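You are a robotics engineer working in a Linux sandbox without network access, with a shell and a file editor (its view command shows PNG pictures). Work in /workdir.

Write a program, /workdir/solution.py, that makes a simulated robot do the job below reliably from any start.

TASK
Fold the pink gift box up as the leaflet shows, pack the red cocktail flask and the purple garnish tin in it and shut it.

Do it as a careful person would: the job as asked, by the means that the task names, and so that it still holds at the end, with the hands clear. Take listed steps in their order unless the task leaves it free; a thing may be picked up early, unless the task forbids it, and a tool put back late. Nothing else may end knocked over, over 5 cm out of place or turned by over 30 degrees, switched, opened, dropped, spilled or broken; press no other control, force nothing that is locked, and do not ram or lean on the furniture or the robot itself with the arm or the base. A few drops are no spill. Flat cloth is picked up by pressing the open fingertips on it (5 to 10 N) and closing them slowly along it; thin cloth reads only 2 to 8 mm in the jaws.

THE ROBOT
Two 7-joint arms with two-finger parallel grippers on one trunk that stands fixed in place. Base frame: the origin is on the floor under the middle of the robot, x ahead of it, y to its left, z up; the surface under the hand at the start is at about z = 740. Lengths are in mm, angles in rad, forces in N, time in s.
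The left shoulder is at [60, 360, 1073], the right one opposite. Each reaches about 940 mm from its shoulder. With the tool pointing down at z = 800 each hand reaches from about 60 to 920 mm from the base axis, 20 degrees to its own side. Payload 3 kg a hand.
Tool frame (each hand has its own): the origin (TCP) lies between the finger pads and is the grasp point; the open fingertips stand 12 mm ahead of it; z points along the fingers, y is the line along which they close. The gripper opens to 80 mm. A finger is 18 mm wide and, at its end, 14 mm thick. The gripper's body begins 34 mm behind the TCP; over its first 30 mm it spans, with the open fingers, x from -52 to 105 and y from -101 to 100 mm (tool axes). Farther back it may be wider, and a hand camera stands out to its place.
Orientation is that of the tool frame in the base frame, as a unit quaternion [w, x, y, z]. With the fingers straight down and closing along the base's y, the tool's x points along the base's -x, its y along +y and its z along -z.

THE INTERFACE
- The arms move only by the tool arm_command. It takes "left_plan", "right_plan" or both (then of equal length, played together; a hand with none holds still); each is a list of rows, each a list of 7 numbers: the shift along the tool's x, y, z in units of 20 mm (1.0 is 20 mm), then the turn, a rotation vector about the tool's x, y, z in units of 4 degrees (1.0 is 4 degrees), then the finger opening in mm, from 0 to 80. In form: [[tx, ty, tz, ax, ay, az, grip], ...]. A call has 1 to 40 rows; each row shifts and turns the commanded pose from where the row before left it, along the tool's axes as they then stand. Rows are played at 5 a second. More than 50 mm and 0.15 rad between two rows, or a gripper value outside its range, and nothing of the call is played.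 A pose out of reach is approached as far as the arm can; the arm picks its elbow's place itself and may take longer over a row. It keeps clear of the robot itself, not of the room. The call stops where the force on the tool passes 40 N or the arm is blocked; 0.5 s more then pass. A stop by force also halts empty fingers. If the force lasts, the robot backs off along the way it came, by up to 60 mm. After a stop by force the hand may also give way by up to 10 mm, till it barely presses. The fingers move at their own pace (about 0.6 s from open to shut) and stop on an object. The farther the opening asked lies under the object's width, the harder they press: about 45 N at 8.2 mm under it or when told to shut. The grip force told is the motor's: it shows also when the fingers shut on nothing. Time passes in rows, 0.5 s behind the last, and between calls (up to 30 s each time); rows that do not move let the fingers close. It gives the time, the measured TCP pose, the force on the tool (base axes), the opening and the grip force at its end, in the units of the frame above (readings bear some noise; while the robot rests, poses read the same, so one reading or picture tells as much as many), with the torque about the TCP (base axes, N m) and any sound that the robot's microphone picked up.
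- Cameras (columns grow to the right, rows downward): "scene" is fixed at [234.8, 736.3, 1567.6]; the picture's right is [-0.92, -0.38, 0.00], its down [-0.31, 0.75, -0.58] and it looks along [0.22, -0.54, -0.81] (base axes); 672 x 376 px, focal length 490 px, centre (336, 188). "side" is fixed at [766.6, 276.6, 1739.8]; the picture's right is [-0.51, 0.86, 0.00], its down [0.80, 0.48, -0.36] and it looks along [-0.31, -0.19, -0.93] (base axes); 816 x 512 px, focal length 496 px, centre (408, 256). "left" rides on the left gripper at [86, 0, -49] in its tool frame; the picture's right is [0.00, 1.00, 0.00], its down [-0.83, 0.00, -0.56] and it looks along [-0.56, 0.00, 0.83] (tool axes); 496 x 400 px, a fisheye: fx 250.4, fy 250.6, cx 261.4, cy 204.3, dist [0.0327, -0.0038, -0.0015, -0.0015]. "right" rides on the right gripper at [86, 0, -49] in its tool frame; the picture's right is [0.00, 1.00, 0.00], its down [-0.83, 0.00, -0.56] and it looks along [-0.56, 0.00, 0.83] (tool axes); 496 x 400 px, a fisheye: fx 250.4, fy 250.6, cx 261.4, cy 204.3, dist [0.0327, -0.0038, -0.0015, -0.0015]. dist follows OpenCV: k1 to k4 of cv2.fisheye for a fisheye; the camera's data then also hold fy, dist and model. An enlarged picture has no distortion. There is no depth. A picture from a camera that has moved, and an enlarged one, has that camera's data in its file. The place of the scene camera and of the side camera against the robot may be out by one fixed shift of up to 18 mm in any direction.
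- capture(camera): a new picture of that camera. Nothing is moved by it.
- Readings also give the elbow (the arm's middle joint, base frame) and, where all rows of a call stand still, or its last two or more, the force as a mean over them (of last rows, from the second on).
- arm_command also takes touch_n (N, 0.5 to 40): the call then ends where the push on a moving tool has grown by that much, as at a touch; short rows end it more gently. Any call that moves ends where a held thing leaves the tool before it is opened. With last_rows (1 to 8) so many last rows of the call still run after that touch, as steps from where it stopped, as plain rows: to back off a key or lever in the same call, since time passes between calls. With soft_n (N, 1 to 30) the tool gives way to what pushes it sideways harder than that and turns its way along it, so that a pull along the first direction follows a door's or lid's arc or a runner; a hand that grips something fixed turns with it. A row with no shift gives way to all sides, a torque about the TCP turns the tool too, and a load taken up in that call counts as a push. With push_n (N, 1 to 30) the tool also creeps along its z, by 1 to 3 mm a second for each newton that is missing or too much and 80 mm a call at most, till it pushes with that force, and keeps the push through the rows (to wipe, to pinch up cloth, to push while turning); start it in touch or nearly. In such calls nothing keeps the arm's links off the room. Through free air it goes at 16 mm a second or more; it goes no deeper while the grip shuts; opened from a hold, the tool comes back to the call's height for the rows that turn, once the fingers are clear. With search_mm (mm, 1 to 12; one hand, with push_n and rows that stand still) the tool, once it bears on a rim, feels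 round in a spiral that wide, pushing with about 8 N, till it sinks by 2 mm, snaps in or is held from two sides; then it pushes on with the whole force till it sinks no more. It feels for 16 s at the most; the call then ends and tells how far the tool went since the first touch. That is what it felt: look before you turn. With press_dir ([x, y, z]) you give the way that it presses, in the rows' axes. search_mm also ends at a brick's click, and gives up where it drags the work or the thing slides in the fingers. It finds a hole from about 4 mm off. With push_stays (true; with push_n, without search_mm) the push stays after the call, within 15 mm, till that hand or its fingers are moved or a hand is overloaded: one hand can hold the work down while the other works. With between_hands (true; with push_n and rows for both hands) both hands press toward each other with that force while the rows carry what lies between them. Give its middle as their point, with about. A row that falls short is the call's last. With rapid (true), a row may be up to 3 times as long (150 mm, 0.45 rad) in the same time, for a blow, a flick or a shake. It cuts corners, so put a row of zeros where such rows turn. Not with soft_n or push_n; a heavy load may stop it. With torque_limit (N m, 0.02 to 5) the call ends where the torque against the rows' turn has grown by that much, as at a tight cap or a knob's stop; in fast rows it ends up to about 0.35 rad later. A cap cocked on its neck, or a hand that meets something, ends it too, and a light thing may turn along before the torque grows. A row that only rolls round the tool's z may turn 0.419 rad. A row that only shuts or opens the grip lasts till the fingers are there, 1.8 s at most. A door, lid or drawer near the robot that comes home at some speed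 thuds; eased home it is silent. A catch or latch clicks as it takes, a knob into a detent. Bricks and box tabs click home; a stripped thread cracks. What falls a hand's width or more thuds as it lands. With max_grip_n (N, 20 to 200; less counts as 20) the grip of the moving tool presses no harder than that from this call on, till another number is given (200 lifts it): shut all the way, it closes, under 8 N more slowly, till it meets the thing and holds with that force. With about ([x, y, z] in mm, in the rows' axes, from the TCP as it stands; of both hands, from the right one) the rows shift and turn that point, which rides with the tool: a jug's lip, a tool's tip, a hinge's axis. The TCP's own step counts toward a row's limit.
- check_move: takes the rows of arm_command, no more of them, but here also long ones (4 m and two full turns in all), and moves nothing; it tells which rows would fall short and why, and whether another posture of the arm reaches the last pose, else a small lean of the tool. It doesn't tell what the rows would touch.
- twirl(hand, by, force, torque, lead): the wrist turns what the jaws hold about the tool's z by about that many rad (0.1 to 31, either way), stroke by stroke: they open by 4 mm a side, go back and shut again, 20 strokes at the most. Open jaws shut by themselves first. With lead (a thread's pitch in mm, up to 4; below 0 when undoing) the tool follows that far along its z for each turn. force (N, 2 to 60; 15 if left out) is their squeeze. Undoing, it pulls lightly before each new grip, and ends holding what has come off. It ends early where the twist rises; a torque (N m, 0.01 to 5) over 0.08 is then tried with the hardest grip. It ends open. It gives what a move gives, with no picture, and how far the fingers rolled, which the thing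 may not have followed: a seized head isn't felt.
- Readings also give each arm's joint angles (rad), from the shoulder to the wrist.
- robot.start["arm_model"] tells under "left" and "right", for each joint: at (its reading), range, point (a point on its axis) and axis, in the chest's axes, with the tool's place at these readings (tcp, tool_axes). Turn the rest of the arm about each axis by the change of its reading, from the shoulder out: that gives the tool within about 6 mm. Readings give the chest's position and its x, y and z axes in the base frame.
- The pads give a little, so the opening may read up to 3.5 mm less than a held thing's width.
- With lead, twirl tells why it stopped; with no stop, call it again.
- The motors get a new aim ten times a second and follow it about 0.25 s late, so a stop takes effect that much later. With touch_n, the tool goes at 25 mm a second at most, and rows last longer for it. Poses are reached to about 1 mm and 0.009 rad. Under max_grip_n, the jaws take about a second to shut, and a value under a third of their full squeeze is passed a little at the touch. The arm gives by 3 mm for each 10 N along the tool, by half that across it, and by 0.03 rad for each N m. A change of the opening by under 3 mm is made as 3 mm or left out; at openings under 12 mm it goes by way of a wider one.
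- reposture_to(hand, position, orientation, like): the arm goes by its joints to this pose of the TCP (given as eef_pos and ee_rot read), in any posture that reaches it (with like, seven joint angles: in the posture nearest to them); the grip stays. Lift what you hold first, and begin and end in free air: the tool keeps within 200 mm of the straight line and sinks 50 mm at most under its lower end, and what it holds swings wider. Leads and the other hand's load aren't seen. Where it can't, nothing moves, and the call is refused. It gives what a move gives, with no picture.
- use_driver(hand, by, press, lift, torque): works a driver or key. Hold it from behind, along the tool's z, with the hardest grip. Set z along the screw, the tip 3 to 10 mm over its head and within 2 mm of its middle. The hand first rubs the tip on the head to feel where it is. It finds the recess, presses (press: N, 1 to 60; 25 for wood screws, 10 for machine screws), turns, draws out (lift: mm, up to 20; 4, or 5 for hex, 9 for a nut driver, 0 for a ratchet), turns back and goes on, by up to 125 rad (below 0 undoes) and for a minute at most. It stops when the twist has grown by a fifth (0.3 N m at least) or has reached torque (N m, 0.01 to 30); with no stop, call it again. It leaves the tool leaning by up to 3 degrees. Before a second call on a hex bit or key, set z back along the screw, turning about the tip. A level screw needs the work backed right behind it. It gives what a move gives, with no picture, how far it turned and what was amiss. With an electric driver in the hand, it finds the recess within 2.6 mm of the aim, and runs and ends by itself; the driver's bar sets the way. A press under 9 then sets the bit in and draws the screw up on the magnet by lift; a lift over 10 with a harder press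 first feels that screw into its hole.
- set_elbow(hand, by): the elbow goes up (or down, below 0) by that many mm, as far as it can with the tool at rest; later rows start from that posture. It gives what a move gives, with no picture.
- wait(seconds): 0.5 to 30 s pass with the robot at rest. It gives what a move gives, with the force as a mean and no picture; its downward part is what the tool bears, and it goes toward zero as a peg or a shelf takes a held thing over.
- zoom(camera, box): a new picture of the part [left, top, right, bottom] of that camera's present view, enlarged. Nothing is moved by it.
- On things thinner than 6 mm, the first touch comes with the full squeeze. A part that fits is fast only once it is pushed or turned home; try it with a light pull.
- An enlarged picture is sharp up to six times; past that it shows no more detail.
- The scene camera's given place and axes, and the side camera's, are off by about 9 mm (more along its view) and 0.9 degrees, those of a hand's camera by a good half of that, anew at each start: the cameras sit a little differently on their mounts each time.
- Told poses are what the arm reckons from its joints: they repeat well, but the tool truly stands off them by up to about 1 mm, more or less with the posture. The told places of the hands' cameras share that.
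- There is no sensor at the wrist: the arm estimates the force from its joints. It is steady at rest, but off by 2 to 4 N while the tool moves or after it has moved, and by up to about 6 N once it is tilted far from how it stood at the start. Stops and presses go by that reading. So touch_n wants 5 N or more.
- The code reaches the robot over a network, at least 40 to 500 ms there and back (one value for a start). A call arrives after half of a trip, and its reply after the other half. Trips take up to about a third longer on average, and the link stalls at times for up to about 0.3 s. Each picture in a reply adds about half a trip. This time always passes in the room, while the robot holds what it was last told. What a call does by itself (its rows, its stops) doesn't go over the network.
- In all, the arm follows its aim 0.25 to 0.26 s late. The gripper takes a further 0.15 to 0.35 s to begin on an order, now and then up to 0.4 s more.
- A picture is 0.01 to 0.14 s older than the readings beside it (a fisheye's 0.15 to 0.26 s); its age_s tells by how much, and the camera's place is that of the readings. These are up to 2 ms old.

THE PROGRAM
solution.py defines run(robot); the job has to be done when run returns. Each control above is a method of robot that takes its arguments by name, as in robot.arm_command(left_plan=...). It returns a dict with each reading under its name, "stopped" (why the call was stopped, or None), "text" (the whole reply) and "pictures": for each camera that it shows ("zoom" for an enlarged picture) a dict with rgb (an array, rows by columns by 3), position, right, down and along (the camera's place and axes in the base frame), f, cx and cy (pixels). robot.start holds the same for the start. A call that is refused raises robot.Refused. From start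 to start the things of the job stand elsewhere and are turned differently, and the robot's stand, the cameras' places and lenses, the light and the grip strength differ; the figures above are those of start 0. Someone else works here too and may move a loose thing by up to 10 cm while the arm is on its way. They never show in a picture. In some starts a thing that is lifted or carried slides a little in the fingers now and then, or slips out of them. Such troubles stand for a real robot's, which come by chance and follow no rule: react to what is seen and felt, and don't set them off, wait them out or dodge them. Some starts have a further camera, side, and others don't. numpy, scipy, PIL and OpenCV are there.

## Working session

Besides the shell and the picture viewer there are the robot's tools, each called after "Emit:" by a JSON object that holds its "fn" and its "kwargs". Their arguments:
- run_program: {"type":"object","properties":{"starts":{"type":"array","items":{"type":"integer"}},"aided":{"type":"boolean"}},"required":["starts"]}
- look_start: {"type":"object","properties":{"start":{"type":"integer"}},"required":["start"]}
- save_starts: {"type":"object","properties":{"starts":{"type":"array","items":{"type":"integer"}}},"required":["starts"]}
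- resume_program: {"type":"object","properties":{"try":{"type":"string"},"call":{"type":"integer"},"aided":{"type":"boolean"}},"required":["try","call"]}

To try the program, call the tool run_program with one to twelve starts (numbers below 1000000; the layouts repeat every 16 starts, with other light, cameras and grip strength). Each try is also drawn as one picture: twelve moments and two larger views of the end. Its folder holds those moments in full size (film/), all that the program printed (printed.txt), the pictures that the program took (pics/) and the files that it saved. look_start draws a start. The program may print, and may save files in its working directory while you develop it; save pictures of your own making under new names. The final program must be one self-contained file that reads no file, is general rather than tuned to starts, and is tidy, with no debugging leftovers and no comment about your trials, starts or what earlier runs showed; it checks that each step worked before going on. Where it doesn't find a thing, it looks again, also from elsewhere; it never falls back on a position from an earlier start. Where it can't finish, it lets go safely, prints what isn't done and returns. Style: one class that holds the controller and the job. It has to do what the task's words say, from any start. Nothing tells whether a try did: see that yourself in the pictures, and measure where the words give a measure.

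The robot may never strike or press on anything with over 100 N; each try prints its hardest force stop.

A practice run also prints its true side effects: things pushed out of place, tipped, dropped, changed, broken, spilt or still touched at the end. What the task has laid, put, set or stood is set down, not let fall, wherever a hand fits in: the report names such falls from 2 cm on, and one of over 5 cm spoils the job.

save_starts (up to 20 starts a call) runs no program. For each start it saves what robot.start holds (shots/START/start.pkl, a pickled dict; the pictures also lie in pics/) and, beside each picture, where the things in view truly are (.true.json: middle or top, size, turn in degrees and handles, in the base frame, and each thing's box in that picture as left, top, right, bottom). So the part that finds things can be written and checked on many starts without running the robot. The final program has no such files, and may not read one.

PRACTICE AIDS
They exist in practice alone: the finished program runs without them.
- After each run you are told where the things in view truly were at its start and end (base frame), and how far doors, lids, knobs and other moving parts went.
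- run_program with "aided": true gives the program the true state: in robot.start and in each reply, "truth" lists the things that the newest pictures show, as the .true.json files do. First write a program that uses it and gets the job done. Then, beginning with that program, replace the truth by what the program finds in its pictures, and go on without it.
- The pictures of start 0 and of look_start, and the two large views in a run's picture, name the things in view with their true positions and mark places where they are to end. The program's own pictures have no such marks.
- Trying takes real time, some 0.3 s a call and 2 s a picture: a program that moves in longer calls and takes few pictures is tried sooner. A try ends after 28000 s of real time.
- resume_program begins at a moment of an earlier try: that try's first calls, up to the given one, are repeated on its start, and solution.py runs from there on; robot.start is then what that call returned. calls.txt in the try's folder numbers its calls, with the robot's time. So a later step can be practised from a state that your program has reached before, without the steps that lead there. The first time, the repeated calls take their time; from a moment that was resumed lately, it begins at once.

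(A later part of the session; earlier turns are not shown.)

```bash
cd /workdir && cat src/e_job.py; cat src/build.sh dev/devlog.py dev/ed.py
```

```text
    # ------------------------------------------------------------ the flask and the tin

    @staticmethod
    def footprint(name, middle, heading):
        """Points that cover the flask or the tin as seen from above."""
        width, length = THINGS[name]
        grid = np.stack(np.meshgrid(np.linspace(-0.5, 0.5, 11) * length, np.linspace(-0.5, 0.5, 7) * width), -1)
        points = grid.reshape(-1, 2)
        if name == 'flask':
            points = np.vstack([points, [length / 2 + CAP / 2, 0], [length / 2 + CAP, 0]])
        else:
            points = points * np.minimum(1, width / 2 / (np.linalg.norm(points, axis=1, keepdims=True) + 1e-9))
        return middle + points @ rot(UP, heading)[:2, :2].T

    def room(self, name, points):
        """How far points are from the other thing."""
        others = [self.footprint(other, *found) for other, found in self.things.items() if other != name]
        return cdist(points, np.vstack(others)).min()

    @staticmethod
    def hand_meets(place, axes, box):
        """Whether an open hand would meet points of the box as it comes down to this pose."""
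        x, y, z = ((box - place) @ axes).T
        inward = np.array([*(SHOULDER['right'] - place[:2]), 0]) @ axes[:, :2]
        joint = 88 * inward / np.linalg.norm(inward)
        wrist = (np.hypot(x - joint[0], y - joint[1]) < 58) & (z < -150)
        body = (np.abs(x) < 40) & (np.abs(y) < 106) & (z < -30)
        camera = (x > -58) & (x < 110) & (np.abs(y) < 45) & (z < -30)
        fingers = (np.abs(x) < 12) & (np.abs(y) < 56) & (z < TIP)
        return np.any(wrist | body | camera | fingers)

    def hand_fits(self, name, place, axes, box):
        """Whether there is room for an open hand at this pose beside the box and the other thing."""
        tips = [(place + axes @ [0, sign * 45, TIP])[:2] for sign in (1, -1)]
        return not self.hand_meets(place, axes, box) and self.room(name, tips) > 10

    def grips(self, hand, name, middle, heading, box, lean=0, height=HIGH_GRIP):
        """The poses in which a hand fits round a thing that lies there, the handiest first."""
        away = (middle - SHOULDER[hand]) / np.linalg.norm(middle - SHOULDER[hand])
        headings = (heading, heading + 180) if name == 'flask' else range(0, 360, 15)
        liked, slant = away if lean else unit(200), unit(lean)[1]
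        for camera in sorted(headings, key=lambda h: -unit(h) @ liked):
            axes = rot(UP, camera) @ rot((0, 1, 0), -lean) @ upright(0)
            place = [*(middle + 6 * slant * unit(camera)), TABLE + height + PAD_HALF * slant] - axes[:, 2] * TIP
            if (not lean or unit(camera) @ away > 0.5) and self.hand_fits(name, place, axes, box):
                yield place, axes

    def inside(self, name, middle, heading):
        """Whether a thing that lies there is within the walls of the box."""
        local = (self.footprint(name, middle, heading) - self.at(0, 0, 0)[:2]) @ self.axes[:2, :2]
        return bool(np.all(np.abs(local) < 80))

    def at_station(self, folds):
        """The outline of the box as it will stand where it is folded."""
        return self.outline({**self.state, **dict(zip(POSE, [*self.station, 90])), **folds})

    def leeway(self, name, middle, heading):
        """How far a thing that lies there is from the card at its station; 0 where the box is to slide."""
        points, card = self.footprint(name, middle, heading), self.at_station({})
        hull = cv2.convexHull(card[card[:, 2] < TABLE + 45, :2].astype(np.float32))
        beside = -max(cv2.pointPolygonTest(hull, point, True) for point in points.tolist())
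        if beside <= 0:
            return beside
        poses = np.linspace([self.state[key] for key in POSE], [*self.station, 180 - 90 * self.facing], 10)[1:]
        swept = np.vstack([self.outline({**self.state, **dict(zip(POSE, pose))}) for pose in poses])
        return beside if cdist(points, swept[swept[:, 2] < TABLE + 45, :2]).min() > 6 else 0

    def handy(self, name, middle, heading):
        """Whether the right hand will be able to take a thing from there while the lid stands open."""
        return (np.linalg.norm(middle - SHOULDER['right']) < REACH
                and any(self.grips('right', name, middle, heading, self.at_station(OPEN_BOX) + [10, -10, 0])))

    def grasp(self, hand, name, leans=(0,), height=HIGH_GRIP):
        """A pose in which a hand reaches a thing with its fingertips at this height, or None."""
        for lean in leans:
            poses = self.grips(hand, name, *self.things[name], self.outline(self.state), lean, height)
            for place, axes in islice(poses, 4):
                beyond = place + [*(place[:2] - SHOULDER[hand]) / 200, 0]
                if self.feasible((hand, next(self.routes(hand, (beyond, axes), 76)))):
                    return place, axes
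        return None

    def pick(self, hand, name, leans=(0,), height=HIGH_GRIP):
        """Take a thing up off the table, looking again on the way down; gives the pose it was taken in."""
        for _ in range(4):
            pose = self.grasp(hand, name, leans, height)
            if pose is None:
                raise RuntimeError(f'the {name} is out of reach')
            self.travel(hand, (pose[0] + UP * 100, pose[1]), 76)
            if self.find(name, hand) > 12:
                continue
            place, axes = self.grasp(hand, name, leans, height) or pose
            if Rotation.from_matrix(axes.T @ pose[1]).magnitude() > 0.6:
                continue
            self.move(hand, [(place + UP * 100, axes), (place + UP * 30, axes)], step=25, rest=2)
            if self.find(name, hand) > 8 or self.aim[hand][0][2] > place[2] + 50:
                continue
            self.move(hand, [(place, axes)], step=5, touch_n=12)
            if abs(self.grip(hand, 40) - THINGS[name][0]) > 5:
                self.let_go(hand, 76)
                raise RuntimeError(f'the fingers missed the {name}')
            self.move(hand, [(place + UP * 15, axes)], step=8)
            return place, axes
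        raise RuntimeError(f'the {name} does not stay in one place')

    def haul(self, hand, name, goal, corners=()):
        """Carry the held thing to a pose by the lowest free way: straight, or by the last of these corners."""
        def free(place, axes):
            under = (np.linalg.norm(box[:, :2] - place[:2], axis=1) < SWEEP[name]) & (box[:, 2] > place[2] - 22)
            return not under.any() and not self.hand_meets(place, axes, box)
        box = self.outline(self.state) + UP * 12
        start, axes = self.aim[hand]
        turn = self.heading(hand, goal[1]) - self.heading(hand, axes)
        for height, count in product(range(45, 250, 20), range(len(corners) + 1)):
            stops = [[*stop[:2], TABLE + TIP + height] for stop in (start, *corners[len(corners) - count:], goal[0])]
            line = np.vstack([np.linspace(a, b, 8, endpoint=False) for a, b in zip(stops, stops[1:])] + stops[-1:])
            way = [(place, rot(UP, turn * ramp(k, 0, 8)) @ axes) for k, place in enumerate(line)]
            if all(free(*pose) for pose in way) and self.feasible((hand, way + [goal])):
                return self.move(hand, way + [goal], rest=2)
        return self.travel(hand, goal, self.opening[hand])

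    def put(self, hand, pose, opening):
        """Lower the held thing until it stands, and let it go."""
        place, axes = pose
        self.move(hand, [(np.array([*place[:2], self.aim[hand][0][2]]), axes)])
        try:
            self.move(hand, [(place + UP * 4, axes)], step=5, touch_n=10)
        except RuntimeError:
            if self.aim[hand][0][2] > place[2] + 12:
                raise
        else:
            self.move(hand, [(place - UP * 0.5, axes)], step=1.5, rest=1)
        self.grip(hand, opening)
        self.rise(hand, 70)

    def lay_down(self, hand, name, place, axes):
        """Carry the held thing to a pose on the table and leave it there."""
        self.haul(hand, name, (place + UP * 15, axes))
        self.put(hand, (place, axes), 76)

    def bring(self, hand, name, source, deliver):
        """Deliver the held thing; if that fails with the thing still in hand, put it back."""
        try:
            deliver()
        except RuntimeError:
            if self.opening[hand] < THINGS[name][0] and self.width(hand) > 44:
                self.lay_down(hand, name, *source)
            raise

    def free_spots(self, hand, name):
        """Places on the bare table where a thing is out of the way, and its turn there; the best first."""
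        middle, heading = self.things[name]
        wood = np.max([self.plan_view(view, 'wood') for view in next(self.overviews())], 0)
        bare = cv2.erode((wood > 0.5).astype(np.uint8), np.ones((5, 5), np.uint8))
        own, corner = self.footprint(name, middle, heading), np.array([self.edge, self.table_end])
        reach = max(REACH, np.linalg.norm(middle - SHOULDER[hand]))
        spots = [np.array([x, y]) for x in np.arange(corner[0], 900, 10) for y in np.arange(corner[1], 200, 10)]
        spots = sorted((spot for spot in spots if np.linalg.norm(spot - SHOULDER[hand]) < reach),
                       key=lambda spot: np.linalg.norm(spot - middle))

        def suits(spot):
            points = self.footprint(name, spot, heading + turn)
            if np.linalg.norm(spot - SHOULDER['right']) > REACH - 2 * spare or np.any(points < corner + 12 + spare):
                return False
            rows, columns = ((points - np.array(AREA)[:, 0]) / CELL).round().astype(int).T
            return (np.all((bare[rows, columns] > 0) | (cdist(points, own).min(1) < 35))
                    and self.room(name, points) > 20 + spare
                    and self.leeway(name, spot, heading + turn) > LEEWAY + 3 + spare
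                    and (not handy or self.handy(name, spot, heading + turn)))
        demands = (True,) if self.leeway(name, middle, heading) > LEEWAY else (True, False)
        for handy, spare, turn in product(demands, (16, 8, 0), (0, 45, -45, 90) if name == 'flask' else (0,)):
            yield from ((spot, turn) for spot in islice(filter(suits, spots), 1))

    def set_aside(self, name):
        """Move a thing over the table to a better place, if there is one."""
        def moved(pose):
            place, axes = self.swung(pose, np.array([*self.things[name][0], 0]), UP, turn)
            return place + [*(spot - self.things[name][0]), 0], axes
        self.park()
        hand, pose = next(((hand, pose) for hand in HANDS[::-1] if (pose := self.grasp(hand, name, LEANS, LOW_GRIP))),
                          (None, None))
        if pose is None:
            if name == 'flask':     # the tin may leave no room for the fingers
                self.set_aside('tin')
            raise RuntimeError(f'the {name} is out of reach')
        for spot, turn in self.free_spots(hand, name):
            goal = moved(pose)
            if (self.hand_fits(name, *goal, self.outline(self.state))
                    and self.feasible((hand, next(self.routes(hand, goal, 76))))):
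                source = self.pick(hand, name, LEANS, LOW_GRIP)
                self.bring(hand, name, source, lambda: self.lay_down(hand, name, *moved(source)))
                self.rise(hand, 30)
                self.find(name, hand)
                self.park('left')
                return

    def slot(self, name, sign):
        """Where a thing goes in the box, and the hand's azimuth; sign tells which end the cap is at."""
        if name == 'flask':
            return (20, -sign * CAP / 2), 90
        grid = [(u, v) for u in range(-40, 41, 10) for v in range(-40, 41, 10)]
        for spot in sorted(grid, key=lambda p: np.hypot(p[0] + 40, p[1])):
            middle = self.at(*spot, 0)[:2]
            flask = self.footprint('flask', *self.things['flask'])
            for azimuth in (15, 90):
                across = unit(azimuth + 90) * (59 + PAD_THICK) / 2
                tips = np.array([spot + across, spot - across])
                clear = cdist([self.at(*tip, 0)[:2] for tip in tips], flask).min() > 12
                if clear and np.abs(tips).max() < 62 and cdist([middle], flask).min() > 29:
                    return spot, azimuth
        raise RuntimeError('there is no room for the tin in the box')

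    def pack(self, name):
        """Lay a thing in the open box."""
        self.release()
        if self.tries:
            self.find(name)
        if self.inside(name, *self.things[name]):
            return
        if not self.grasp('right', name):
            self.square_up(shift=110)
            self.set_aside(name)
        self.square_up()
        self.look('left')
        source = self.pick('right', name)
        spot, azimuth = self.slot(name, np.sign(unit(self.things[name][1]) @ source[1][:2, 0]))

        def deliver():
            round_lid = [self.at(u, -82 - SWEEP[name], 0) for u in (-330, -130)]
            self.haul('right', name, self.tool((*spot, 85), azimuth), round_lid)
            if self.observe('left') > 25:
                raise RuntimeError('the box has been moved')
            self.put('right', self.tool((*spot, 11.5), azimuth), 59)
        self.bring('right', name, source, deliver)
        self.move('right', [(*self.tool((*spot, 130), azimuth), 80)], rest=2)
        self.find(name)

    # ------------------------------------------------------------ the job

    def calibration_views(self):
        """Pictures of the flat blank by both hands, from several heights and sides."""
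        over = {}
        for hand, u in zip(HANDS, sorted((60 * self.facing, -230 * self.facing), reverse=True)):
            out = self.at(u, 0, 0)[:2] - [30, 0] - SHOULDER[hand]
            over[hand] = np.array([*(SHOULDER[hand] + out * min(1, 730 / np.linalg.norm(out))), TABLE])
        for heading, height in ((180, 230), (255, 150), (180, 100), (105, 150)):
            self.play({hand: [(over[hand] + UP * height, upright(heading), 80.0)] for hand in HANDS}, rest=2)
            yield from (self.capture(hand) for hand in HANDS)

    def survey(self):
        """Find the blank and the table, and learn from the blank how the cameras sit on the hands."""
        self.state.update(dict.fromkeys(MOUNT, 0.0))
        loose = {'x': 20.0, 'y': 20.0, 'yaw': 5.0, **MOUNT}
        for wide in self.overviews():
            rough = self.search_table(wide, self.state)
            if self.refine(wide, rough, loose, (20, 14, 9, 5, 3))[3] > 0.7:
                break
        else:
            raise RuntimeError('the blank is not to be seen')
        self.state = rough
        views = list(self.calibration_views())
        state = self.refine(views, rough, loose, (20, 14, 9, 5, 3, 3))[0]
        if any(self.refine([view], state, {'x': 0.1}, (3,))[3] < 0.75 for view in views):
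            raise RuntimeError('the pictures of the blank do not agree')
        self.state = state
        self.edge, self.table_end = self.find_table(wide + views[:4])
        self.things = {name: found for name in THINGS if (found := self.find_thing(wide + views[:4], name))}

    def choose_station(self):
        """Choose where to fold the box: by the table's edge, in reach and, if it can be, clear of the things."""
        x = self.edge + 91
        farthest = min(np.sqrt(REACH ** 2 - (x + 45) ** 2) - 285, np.sqrt(REACH ** 2 - (x - 50) ** 2) - 390)
        roomy = 0.3 * x + 15        # farther left, the left forearm would be in the right hand's way
        places = [np.array([x, min(y, farthest)]) for y in roomy + np.arange(0, 31, 10)]
        for self.station in places + places[:1]:
            if not self.awkward():
                break

    def hindering(self):
        """The things that are in the way, the worst first."""
        leeway = {name: self.leeway(name, *self.things[name]) for name in THINGS}
        return sorted((name for name in THINGS if leeway[name] < LEEWAY), key=leeway.get)

    def awkward(self):
        """The things that are in the way, and then those that could not be packed from where they lie."""
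        return list(dict.fromkeys(self.hindering() + [n for n in THINGS if not self.handy(n, *self.things[n])]))

    def make_room(self):
        """Look where the things lie now, and move those that lie awkwardly."""
        self.release()
        self.park()
        for name in THINGS:
            self.find(name)
        for name in self.awkward():
            self.set_aside(name)
        if self.hindering():
            raise RuntimeError(f'the {self.hindering()[0]} is still in the way')

    def stand_clear(self):
        """Take both hands off the work, the holding one last."""
        for hand in sorted(HANDS, key=lambda name: name == self.holder):
            try:
                if hand == self.holder:
                    self.release()
                elif self.aim[hand][0][2] < TABLE + 120 or self.opening[hand] == 0:
                    self.let_go(hand, back=20)
            except RuntimeError as trouble:
                print(f'The {hand} hand does not come free: {trouble}')
        self.park()

    def step(self, what, action, done=None, panels=(), tries=4):
        """Do something until the pictures show that it is done; after trouble, start from a fresh look."""
        for self.tries in range(tries):
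            try:
                if done is None or not done():
                    action()
                if done is None or done():
                    return
                print(f'{what}: not done yet')
            except RuntimeError as trouble:
                print(f'{what}: {trouble}')
                self.stand_clear()
                if self.station is not None:
                    self.find_box(self.side(1), *panels)
        raise RuntimeError(f'could not {what}')

    def fold_step(self, what, action, least, *panels):
        """A step that is done once these panels stand at that angle or more."""
        self.step(what, action, lambda: all(self.state[name] >= least for name in panels), panels)

    def prepare(self):
        self.step('survey the table', self.survey)
        for name in set(THINGS) - set(self.things):
            self.find(name)
        self.choose_station()
        if self.awkward():
            self.step('make room', self.make_room, tries=7)

    def fold_sides(self):
        self.fold_step('raise the near side', self.raise_near_side, 32, self.side(1))
        self.fold_step('raise the far side', self.raise_far_side, 32, self.side(-1))
        self.fold_step('set the sides upright', self.set_sides, 66, self.side(1), self.side(-1))
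        self.step('turn the blank round', self.turn_round, lambda: self.facing > 0)

    def fold_ears(self):
        for su, kind in ((1, 'front ear'), (-1, 'back ear')):
            for sv in (-1, 1):
                name = part(kind, sv)
                self.fold_step(f'fold in a {kind}', lambda: self.fold_ear(name, su, sv), 66, name)

    def fold_front(self):
        self.fold_step('raise the front wall', self.raise_front, 30, 'front')
        self.step('lock the front wall', self.roll_front, lambda: self.clicks and self.state['front'] > 80, STRIP)

    def fold_back(self):
        self.step('make room', self.make_room, tries=7)
        self.fold_step('raise the back wall', self.raise_back, 30, 'back')
        for sv in (1, -1, 1):
            name = part('wing', sv)
            self.step('fold in a wing', lambda: self.crease_wing(sv), lambda: self.state[name] >= 85, ('back', name))
        self.step('fold in the flap', self.crease_flap, lambda: self.state['flap'] >= 35, ('back', 'flap'))
        self.step('set the box on its base', lambda: self.rock(False), lambda: not self.state['tipped'], ['back'])
        self.fold_step('raise the back wall again', self.raise_back, 30, 'back')
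        self.step('press the front wall home', self.seat_front)

    def pack_things(self):
        for name in THINGS:
            self.step(f'pack the {name}', lambda: self.pack(name), lambda: self.inside(name, *self.things[name]),
                      tries=7)

    def shut_box(self):
        self.step('shut the lid', self.shut_lid, lambda: self.lid_slope() < 5 and abs(self.state['back'] - 90) < 9,
                  ('back', 'lid', 'flap'))

    def run(self):
        """Go through the stages; whatever happens, end with the hands clear."""
        stages = [('finding the things', self.prepare), ('the sides', self.fold_sides),
                  ('the ears', self.fold_ears), ('the front wall', self.fold_front),
                  ('the back wall and the lid', self.fold_back), ('packing', self.pack_things),
                  ('shutting the box', self.shut_box)]
        try:
            while stages:
                stages[0][1]()
                stages.pop(0)
            print('The box is folded, packed and shut.')
        except (RuntimeError, ValueError, IndexError, cv2.error) as trouble:
            print(f'Stopped: {trouble}. Not done: {", ".join(what for what, _ in stages)}.')
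        try:
            self.stand_clear()
        except RuntimeError as trouble:
            print(f'The hands stay where they are: {trouble}')


def run(robot):
    GiftBoxJob(robot).run()
#!/bin/bash
# build.sh [dev files...]
cd /workdir; cat src/a_head.py src/a2_init.py src/b_see.py src/b2_things.py src/c_move.py src/d_hold.py src/e_job.py "$@" > solution.py
python3 -m pyflakes solution.py 2>/dev/null; python3 -c "compile(open('solution.py').read(),'s','exec')" && wc -l solution.py


# ---------------------------------------------------------------- development wrapper
import pickle, base64, traceback, time
np.set_printoptions(precision=1, suppress=True, linewidth=220)
def print(*a):
    with open('log.txt','a') as f: f.write(' '.join(str(x) for x in a)+'\n')
TN={'front':'front wall','rim':'wall top','inner':'inner wall','back':'back wall','lid':'lid','flap':'lid flap'}
for _s,_w in ((1,'right'),(-1,'left')):
    TN.update({part('side',_s):f'{_w} side',part('wing',_s):f'{_w} lid wing',part('front ear',_s):f'{_w} front ear',part('back ear',_s):f'{_w} back ear'})
PIV={'pink gift box':((0,0),[]),'left side':((0,-76.5),[]),'right side':((0,76.5),[]),'front wall':((81.5,0),[]),'back wall':((-81.5,0),[]),
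 'lid':((-134.5,0),['back wall']),'lid flap':((-287.5,0),['back wall','lid']),'wall top':((134.5,0),['front wall']),'inner wall':((141.3,0),['front wall','wall top'])}
SNAP=None; FROM=0; UPTO=99; TRACE=False
KEEP=('elbows','home','aim','opening','holder','pinching','clicks','cast','state','edge','table_end','station','things')
def short(n): return ''.join(w[0] for w in n.rstrip('+-').split())+(n[-1] if n[-1] in '+-' else n[1])
class Dev(GiftBoxJob):
    def __init__(s,robot):
        s.n=0; s.T={}; s.fresh=set(); s.looks=[]; s.snaps={}; s.pics={}; s.stage=0; s.rec=[]
        super().__init__(robot)
        if SNAP:
            d=pickle.loads(base64.b64decode(SNAP)); s.n=d.pop('n'); s.__dict__.update(d); s.state.setdefault('tipped',0.0)
    def call(s,control,**k):
        s.n+=1; r=super().call(control,**k); t=r.get('truth')
        if t:
            if isinstance(t,dict): t=t['things']
            t={x['name'].replace('pink gift box ',''):x for x in t}; s.T.update(t); s.fresh=set(t)
        if control=='check_move':
            s.why=[v for q,v in r.items() if 'short' in q]
            if s.why: print('     check',str(s.why)[:170])
        elif control!='capture':
            s.rec.append(dict(n=s.n,control=control,who='/'.join(f.name for f in traceback.extract_stack() if f.name not in ('call','play','move','<lambda>','step','fold_step','run','_f','<module>'))[-60:],hands=[h for h in HANDS if h+'_plan' in k or k.get('hand')==h],r={q:v for q,v in r.items() if q not in ('pictures','truth','text')},aim=dict(s.aim),state=dict(s.state),truth=s.true_state(),ttext=s.true_text(),things={q:s.T[q] for q in s.fresh if 'flask' in q or 'tin' in q}))
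            for l in r['text'].split('\n'):
                if not l.startswith(('clock','left_','right_','chest','left joints','right joints','stops so far','hardest')): print(f'  NOTE #{s.n} {traceback.extract_stack()[-4].name}/{traceback.extract_stack()[-5].name}:',l[:200])
            if TRACE and s.station is not None:
                B=s.axes.T; print(f'      #{s.n}',*[f"{h[0]}{B@(s.pose(h)[0]-s.at(0,0,0))} F{B@s.force(h)} g{s.width(h):.1f}" for h in HANDS if h+'_plan' in k],s.true_text())
        return r
    def capture(s,hand):
        v=super().capture(hand); v['n']=s.n; return v
    def true_state(s):
        if 'pink gift box' not in s.T: return None
        A=[];Q=[]; b=s.T['pink gift box']
        for n,(p,par) in PIV.items():
            if n in s.fresh and all(q in s.fresh and abs(s.T[q]['now'])<3 for q in par): A.append(p); Q.append(s.T[n].get('pivot',s.T[n]['centre'])[:2])
        if len(A)<3: c,yaw=b['centre'][:2],b['yaw']-90
        else:
            A,Q=np.array(A,float),np.array(Q,float); a,q=A-A.mean(0),Q-Q.mean(0)
            yaw=np.degrees(np.arctan2((a[:,0]*q[:,1]-a[:,1]*q[:,0]).sum(),(a*q).sum())); c=Q.mean(0)-rot(UP,yaw)[:2,:2]@A.mean(0)
        return {'x':c[0],'y':c[1],'yaw':yaw%360,**{n:s.T[t]['now'] for n,t in TN.items() if t in s.fresh}}
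    def true_text(s):
        t=s.true_state()
        return '' if not t else f"T({t['x']:.0f},{t['y']:.0f},{t['yaw']:.0f}) "+' '.join(f'{short(n)}{t[n]:.0f}' for n in TN if abs(t.get(n,0))>3)
    def refine(s,*a,**k):
        r=super().refine(*a,**k); s.q=r[2:]; return r
    def fit(s,views,state,panels=()):
        r=super().fit(views,state,panels); t=s.true_state(); st=traceback.extract_stack()
        who=[f.name for f in st if f.name not in ('fit','observe','look','approach')][-1]
        s.looks.append(dict(n=[(v['n'],v['hand']) for v in views],prior=dict(state),panels=panels,result=r and dict(r),truth=t,cast=dict(s.cast),who=who))
        o=f"[{s.reading['clock']:.0f}] #{s.n} {who} {views[0]['hand'][0]} n{s.q[0]} {s.q[1]:.2f}"
        if r is None: o+=' FAILED '+s.true_text()
        else:
            o+=f" ({r['x']:.0f},{r['y']:.0f},{r['yaw']:.0f})"
            if t: o+=f" e{np.array([r['x']-t['x'],r['y']-t['y'],(r['yaw']-t['yaw']+180)%360-180])}"
            o+=' '+' '.join(f"{short(n)}{r[n]:.0f}"+(f"/{t[n]:.0f}" if t and n in t else '') for n in TN if n in panels or (t and n in t and abs(t[n]-r[n])>6))
        print(o); return r
    def find_thing(s,views,name):
        r=super().find_thing(views,name); t=s.T.get({'flask':'red cocktail flask','tin':'purple garnish tin'}[name])
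        print(f"[{s.reading['clock']:.0f}] #{s.n} {name}",r and (r[0]+(9.5*unit(r[1]) if name=='flask' else 0),round(r[1])),t and (t['centre'],t['yaw']+90,t['tilt'])); return r
    def step(s,what,action,done=None,panels=(),tries=4):
        if done is None or not done():
            s.snaps[s.n]=(s.stage,what,pickle.dumps({'n':s.n,**{k:getattr(s,k) for k in KEEP}})); print(f'== #{s.n} {what}'); s.save()
        return super().step(what,action,done,panels,tries)
    def choose_station(s):
        super().choose_station(); t=s.true_state(); r=s.state
        print('edge',s.edge,s.table_end,'station',s.station,'pose',np.array([r[k] for k in POSE]),t and np.array([r[k]-t[k] for k in POSE]),'mount',np.array([r[k] for k in MOUNT]))
    def save(s): pickle.dump((s.looks,s.snaps,s.rec),open('dev.pkl','wb'))
for _i,_n in enumerate(('prepare','fold_sides','fold_ears','fold_front','fold_back','pack_things','shut_box')):
    def _f(s,_i=_i,_n=_n):
        if FROM<=_i<=UPTO: s.stage=_i; getattr(GiftBoxJob,_n)(s)
    setattr(Dev,_n,_f)
def run(robot):
    d=Dev(robot)
    try: d.run()
    except Exception: print(traceback.format_exc())
    print('END',d.reading['clock'],d.true_text()); d.save()
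# from ed import sub, between : exact edits in src/
def sub(f,a,b):
    p=f'/workdir/src/{f}.py'; s=open(p).read(); assert s.count(a)==1,(f,a[:60],s.count(a)); open(p,'w').write(s.replace(a,b))
def between(f,a,z,b):
    p=f'/workdir/src/{f}.py'; s=open(p).read(); i=s.index(a); j=s.index(z,i+1) if z else len(s); open(p,'w').write(s[:i]+b+s[j:])
```

```bash
cd /workdir && ls runs | tail -8 && for s in 95 92; do echo ==== $s; awk '/raise the back wall/{f=1} f' runs/070_start$s/log.txt | head -70; done
```

```text
069_start92
069_start93
069_start94
069_start95
070_start87
070_start91
070_start92
070_start95
==== 95
== #320 raise the back wall
[555] #323 clamp r n155 0.98 (601,155,89) e[-0.1 -1.3  0. ] s+90/89
[559] #326 pinch_side l n76 0.99 (601,156,89) e[-0.5 -0.6  0.1] 
[565] #331 clamp r n146 0.99 (601,156,90) e[ 0.2 -1.8 -0. ] 
[627] #345 raise_back r n197 0.99 (602,151,89) e[-0.5 -5.2 -0.2] ri90/80 in90/100 ba44/40 be+79/86
== #345 fold in a wing
[633] #349 rock r n198 0.99 (602,151,89) e[-0.5 -5.5 -0.1] ri90/80 in90/100 ba44
[633] #350 clamp r n200 0.99 (602,151,89) e[-0.4 -5.6 -0.1] ri90/80 in90/100 s+92/90
[638] #353 pinch_side l n96 0.94 (602,155,89) e[-0.6 -0.9 -0.1] ri90/80 in90/100 be+79/86
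[643] #358 clamp r n163 0.96 (601,150,89) e[-0.4 -5.5 -0.1] fr83/90 ri90/80 in90/100 be+79/86
[654] #364 rock r n42 0.31 FAILED T(601,155,89) fr90 ri80 in100 ba38 li5 s+90 fe+90 be+86 s-89 be-84
fold in a wing: the box does not look as it should
[671] #378 find_box l n58 0.24 FAILED T(601,155,89) fr90 ri80 in100 li5 s+90 fe+90 be+86 fe-90
[671] #378 find_box l n81 0.25 FAILED T(601,155,89) fr90 ri80 in100 li5 s+90 fe+90 be+86 fe-90
[671] #378 find_box l n375 0.99 (601,152,89) e[-0.5 -2.4  0. ] ri90/80 in90/100 ba42 s+91/90 w+-2/0 be+79/86
[685] #384 rock r n198 0.97 (601,151,89) e[-0.1 -4.1 -0.2] ri90/80 in90/100 ba42
[685] #385 clamp r n192 0.97 (601,151,89) e[-0.1 -4.3 -0.2] ri90/80 in90/100 s+91/90
[690] #389 pinch_side l n93 0.96 (601,154,89) e[-0.5 -1.1 -0.1] ri90/80 in90/100 be+79/86
[696] #394 clamp r n172 0.97 (601,151,89) e[-0.  -4.1 -0.4] ri90/80 in90/100 be+79/86
[706] #400 rock r n39 0.28 FAILED T(600,155,90) fr90 ri80 in100 ba38 li4 s+90 fe+90 be+86 s-89 be-84
fold in a wing: the box does not look as it should
[724] #414 find_box l n59 0.24 FAILED T(600,155,89) fr90 ri80 in100 li4 s+90 fe+90 be+86 fe-90
[724] #414 find_box l n91 0.28 FAILED T(600,155,89) fr90 ri80 in100 li4 s+90 fe+90 be+86 fe-90
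[724] #414 find_box l n381 1.00 (600,153,90) e[-0.6 -2.2  0.2] ri90/80 in90/100 ba41 s+91/90 w+-2/0 be+79/86
[738] #420 rock r n199 0.97 (600,152,89) e[-0.2 -3.9 -0.1] ri90/80 in90/100 ba41
[738] #421 clamp r n201 0.96 (600,152,89) e[-0.1 -3.8 -0.1] ri90/80 in90/100 s+91/90
[743] #425 pinch_side l n95 0.96 (600,154,90) e[-0.8 -1.4 -0.1] ri90/80 in90/100 be+79/86
[749] #430 clamp r n176 0.95 (600,151,89) e[ 0.2 -4.2 -0.4] ri90/80 in90/100 be+79/86
[759] #436 rock r n42 0.29 FAILED T(599,154,90) fr90 ri80 in100 ba38 li4 s+90 fe+90 be+86 s-89 be-84
fold in a wing: the box does not look as it should
[776] #450 find_box l n60 0.24 FAILED T(599,154,90) fr90 ri80 in100 li4 s+90 fe+90 be+86 fe-90
[776] #450 find_box l n100 0.31 FAILED T(599,154,90) fr90 ri80 in100 li4 s+90 fe+90 be+86 fe-90
[776] #450 find_box l n380 0.99 (599,151,90) e[-0.  -2.4 -0.1] ri90/80 in90/100 ba41 s+91/90 w+-2/0 be+79/86
[791] #457 rock r n195 0.97 (599,150,89) e[-0.  -3.2 -0.1] ri90/80 in90/100 ba41
[791] #458 clamp r n197 0.97 (599,150,89) e[ 0.  -3.4 -0.2] ri90/80 in90/100 s+91/90
[797] #462 pinch_side l n92 0.96 (599,152,89) e[-0.5 -1.1 -0.2] ri90/80 in90/100 be+79/86
[803] #467 clamp r n178 0.97 (599,150,89) e[-0.4 -3.8 -0.2] ri90/80 in90/100 be+79/86
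[813] #473 rock r n37 0.27 FAILED T(598,154,90) fr90 ri80 in100 ba37 li4 s+90 fe+90 be+86 s-89 be-84
fold in a wing: the box does not look as it should
[822] #480 find_box l n67 0.24 FAILED T(598,154,90) fr90 ri80 in100 li4 s+90 fe+90 be+86 fe-90
[822] #480 find_box l n99 0.31 FAILED T(598,154,90) fr90 ri80 in100 li4 s+90 fe+90 be+86 fe-90
[822] #480 find_box l n384 1.00 (598,151,90) e[-0.4 -2.5 -0. ] ri91/80 in90/100 ba41 s+91/90 w+-1/0 be+79/86
Stopped: could not fold in a wing. Not done: the back wall and the lid, packing, shutting the box.
END 831.7 T(598,154,90) fr90 ri80 ba37 li4 fe+90 be+86
==== 92
== #284 raise the back wall
[522] #287 clamp r n154 1.00 (443,155,92) e[-1.   1.5  0.2] s+90/89
[527] #290 pinch_side l n114 0.97 (444,156,91) e[ 0.   2.3 -0.1] 
[533] #295 clamp r n151 1.00 (444,154,92) e[-0.8  1.8  0.1] 
[605] #316 raise_back r n194 0.98 (445,153,92) e[-0.3  1.7  0. ] ba41/41
== #316 fold in a wing
[611] #320 rock r n201 0.99 (445,153,92) e[-0.5  1.8 -0.1] ba41
[611] #321 clamp r n204 0.99 (445,153,92) e[-0.7  1.6 -0.1] s+91/90
[617] #325 pinch_side l n105 0.92 (444,153,92) e[-0.9  1.9 -0.1] 
[623] #330 clamp r n176 0.99 (444,153,91) e[-0.4  1.8  0. ] 
[633] #336 rock r n190 0.96 (444,151,91) e[-0.1 18.3 -0.1] ba37/38
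[639] #340 hold_lid r n140 1.00 (442,150,91) e[-2.3 21.5  0.2] 
[646] #343 press l n91 1.00 (444,152,91) e[ 0.3 15.3  0.1] 
[654] #348 hold_lid r n112 1.00 (442,150,91) e[-2.4 13.5  0.2] 
[700] #363 crease_wing r n155 0.99 (440,149,93) e[-2.1 12.1  0.3] w+94/93 w-1/0
== #363 fold in a wing
[700] #364 hold_lid r n163 0.99 (440,149,93) e[-2.1 12.1  0.2] 
[706] #368 press l n65 1.00 (441,152,92) e[-1.  14.5 -0. ] 
[714] #373 hold_lid r n98 0.97 (441,148,92) e[-0.9 12.1 -0.1] 
  NOTE #383 travel/prise: the right forearm leant on something, up to 33 N
  NOTE #383 travel/prise: stopped in row 11 (right hand): the arm was blocked; the commanded pose is now the measured one
fold in a wing: stopped in row 11 (right hand): the arm was blocked; the commanded pose is now the measured one
[743] #394 find_box l n235 0.89 (441,151,92) e[-0.7 15.7 -0.3] ba35 s+90 w-1/0
[743] #394 find_box l n88 0.32 FAILED T(442,135,92) fr90 ri89 in90 w+91 fe+90 be+86 fe-90 be-85
[743] #394 find_box l n93 0.44 FAILED T(442,135,92) fr90 ri89 in90 w+91 fe+90 be+86 fe-90 be-85
[757] #399 hold_lid r n141 0.99 (440,150,92) e[-1.9 15.   0.2] 
[764] #403 press l n65 1.00 (440,152,92) e[-1.1 13.6 -0.2] 
[772] #408 hold_lid r n95 0.99 (441,150,92) e[-1.  11.6 -0.3] 
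[831] #432 crease_wing r n126 0.99 (440,150,90) e[-1.6 10.7  0.1] w+92/90 w-92/92
== #432 fold in the flap
[831] #433 hold_lid r n123 1.00 (440,150,90) e[-1.6 10.7  0.1] 
[839] #438 press l n71 1.00 (442,152,90) e[-0.1 16.6 -0. ] 
[846] #443 hold_lid r n78 0.99 (440,149,90) e[-1.7 14.5  0.4] 
[873] #455 crease_flap r n108 0.99 (439,153,91) e[-2.4 14.6  0.4] fl48/49
== #455 set the box on its base
[885] #461 rock r n223 1.00 (442,154,90) e[-0.  19.   0.1] ba34
[885] #462 clamp r n222 1.00 (442,154,90) e[-0.  19.1  0.1] s+91/90
[890] #465 pinch_side l n74 0.80 (441,153,90) e[-0.4 15.2  0.1] 
[896] #470 clamp r n207 1.00 (442,153,90) e[ 0.1 15.2  0.3] 
[910] #479 rock r n252 0.98 (443,156,90) e[0.1 2.  0. ] ba34
== #479 press the front wall home
[916] #482 press l n90 0.96 (443,156,90) e[ 0.1  2.3 -0.1] 
== #486 pack the flask
[937] #495 pack l n74 1.00 (442,156,90) e[-0.7  1.9  0. ] 
[944] #500 flask (array([ 736.8, -336.5]), 243) ([736.0, -340.0, 749.0], 244.0, 0)
[946] #503 flask (array([ 737.6, -335.9]), 243) ([736.0, -340.0, 749.0], 244.0, 0)
[959] #509 deliver l n70 1.00 (442,156,90) e[-1.   2.  -0.2] 
[971] #516 flask (array([443.5, 181. ]), 180) ([439.0, 179.0, 752.0], 180.0, 0)
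== #516 pack the tin
[971] #518 pack l n75 1.00 (442,161,90) e[-1.1  2.  -0.1] 
[977] #522 tin (array([ 440., -265.]), 45) ([437.0, -267.0, 748.0], 256.0, 0)
[980] #525 tin (array([ 440.2, -265.4]), 27) ([437.0, -267.0, 748.0], 256.0, 0)
  NOTE #530 haul/deliver: stopped in row 5 (right hand): the held thing left the tool; the commanded pose is now the measured one
pack the tin: stopped in row 5 (right hand): the held thing left the tool; the commanded pose is now the measured one
[1001] #540 find_box l n227 0.85 (443,160,90) e[-0.3  1.4  0.4] s+91
[1001] #541 tin (array([ 443.5, -286.5]), 315) ([442.0, -287.0, 748.0], 250.0, 0)
[1007] #545 pack l n73 1.00 (442,161,90) e[-1.1  2.1 -0.2] 
[1011] #549 tin (array([ 444., -285.]), 360) ([442.0, -287.0, 748.0], 250.0, 0)
[1014] #552 tin (array([ 445.8, -286.2]), 34) ([442.0, -287.0, 748.0], 250.0, 0)
  NOTE #557 haul/deliver: stopped in row 4 (right hand): the held thing left the tool; the commanded pose is now the measured one
pack the tin: stopped in row 4 (right hand): the held thing left the tool; the commanded pose is now the measured one
[1031] #564 find_box l n225 0.83 (443,160,90) e[-0.2  1.8  0.3] s+90
[1031] #565 tin (array([ 444.6, -294.8]), 333) ([444.0, -296.0, 748.0], 250.0, 0)
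[1037] #569 pack l n72 1.00 (442,160,90) e[-1.1  1.6 -0.2] 
[1041] #573 tin (array([ 445., -293.]), 360) ([444.0, -296.0, 748.0], 250.0, 0)
[1044] #576 tin (array([ 446.9, -294.8]), 30) ([444.0, -296.0, 748.0], 250.0, 0)
[1058] #582 deliver l n72 1.00 (442,160,90) e[-1.1  1.6 -0.1] 
[1069] #589 tin (array([444., 120.]), 270) ([442.0, 123.0, 751.0], 160.0, 0)
== #589 shut the lid
[1081] #599 clamp r n259 0.97 (443,161,90) e[-0.2  2.1 -0. ] s+91/90
```

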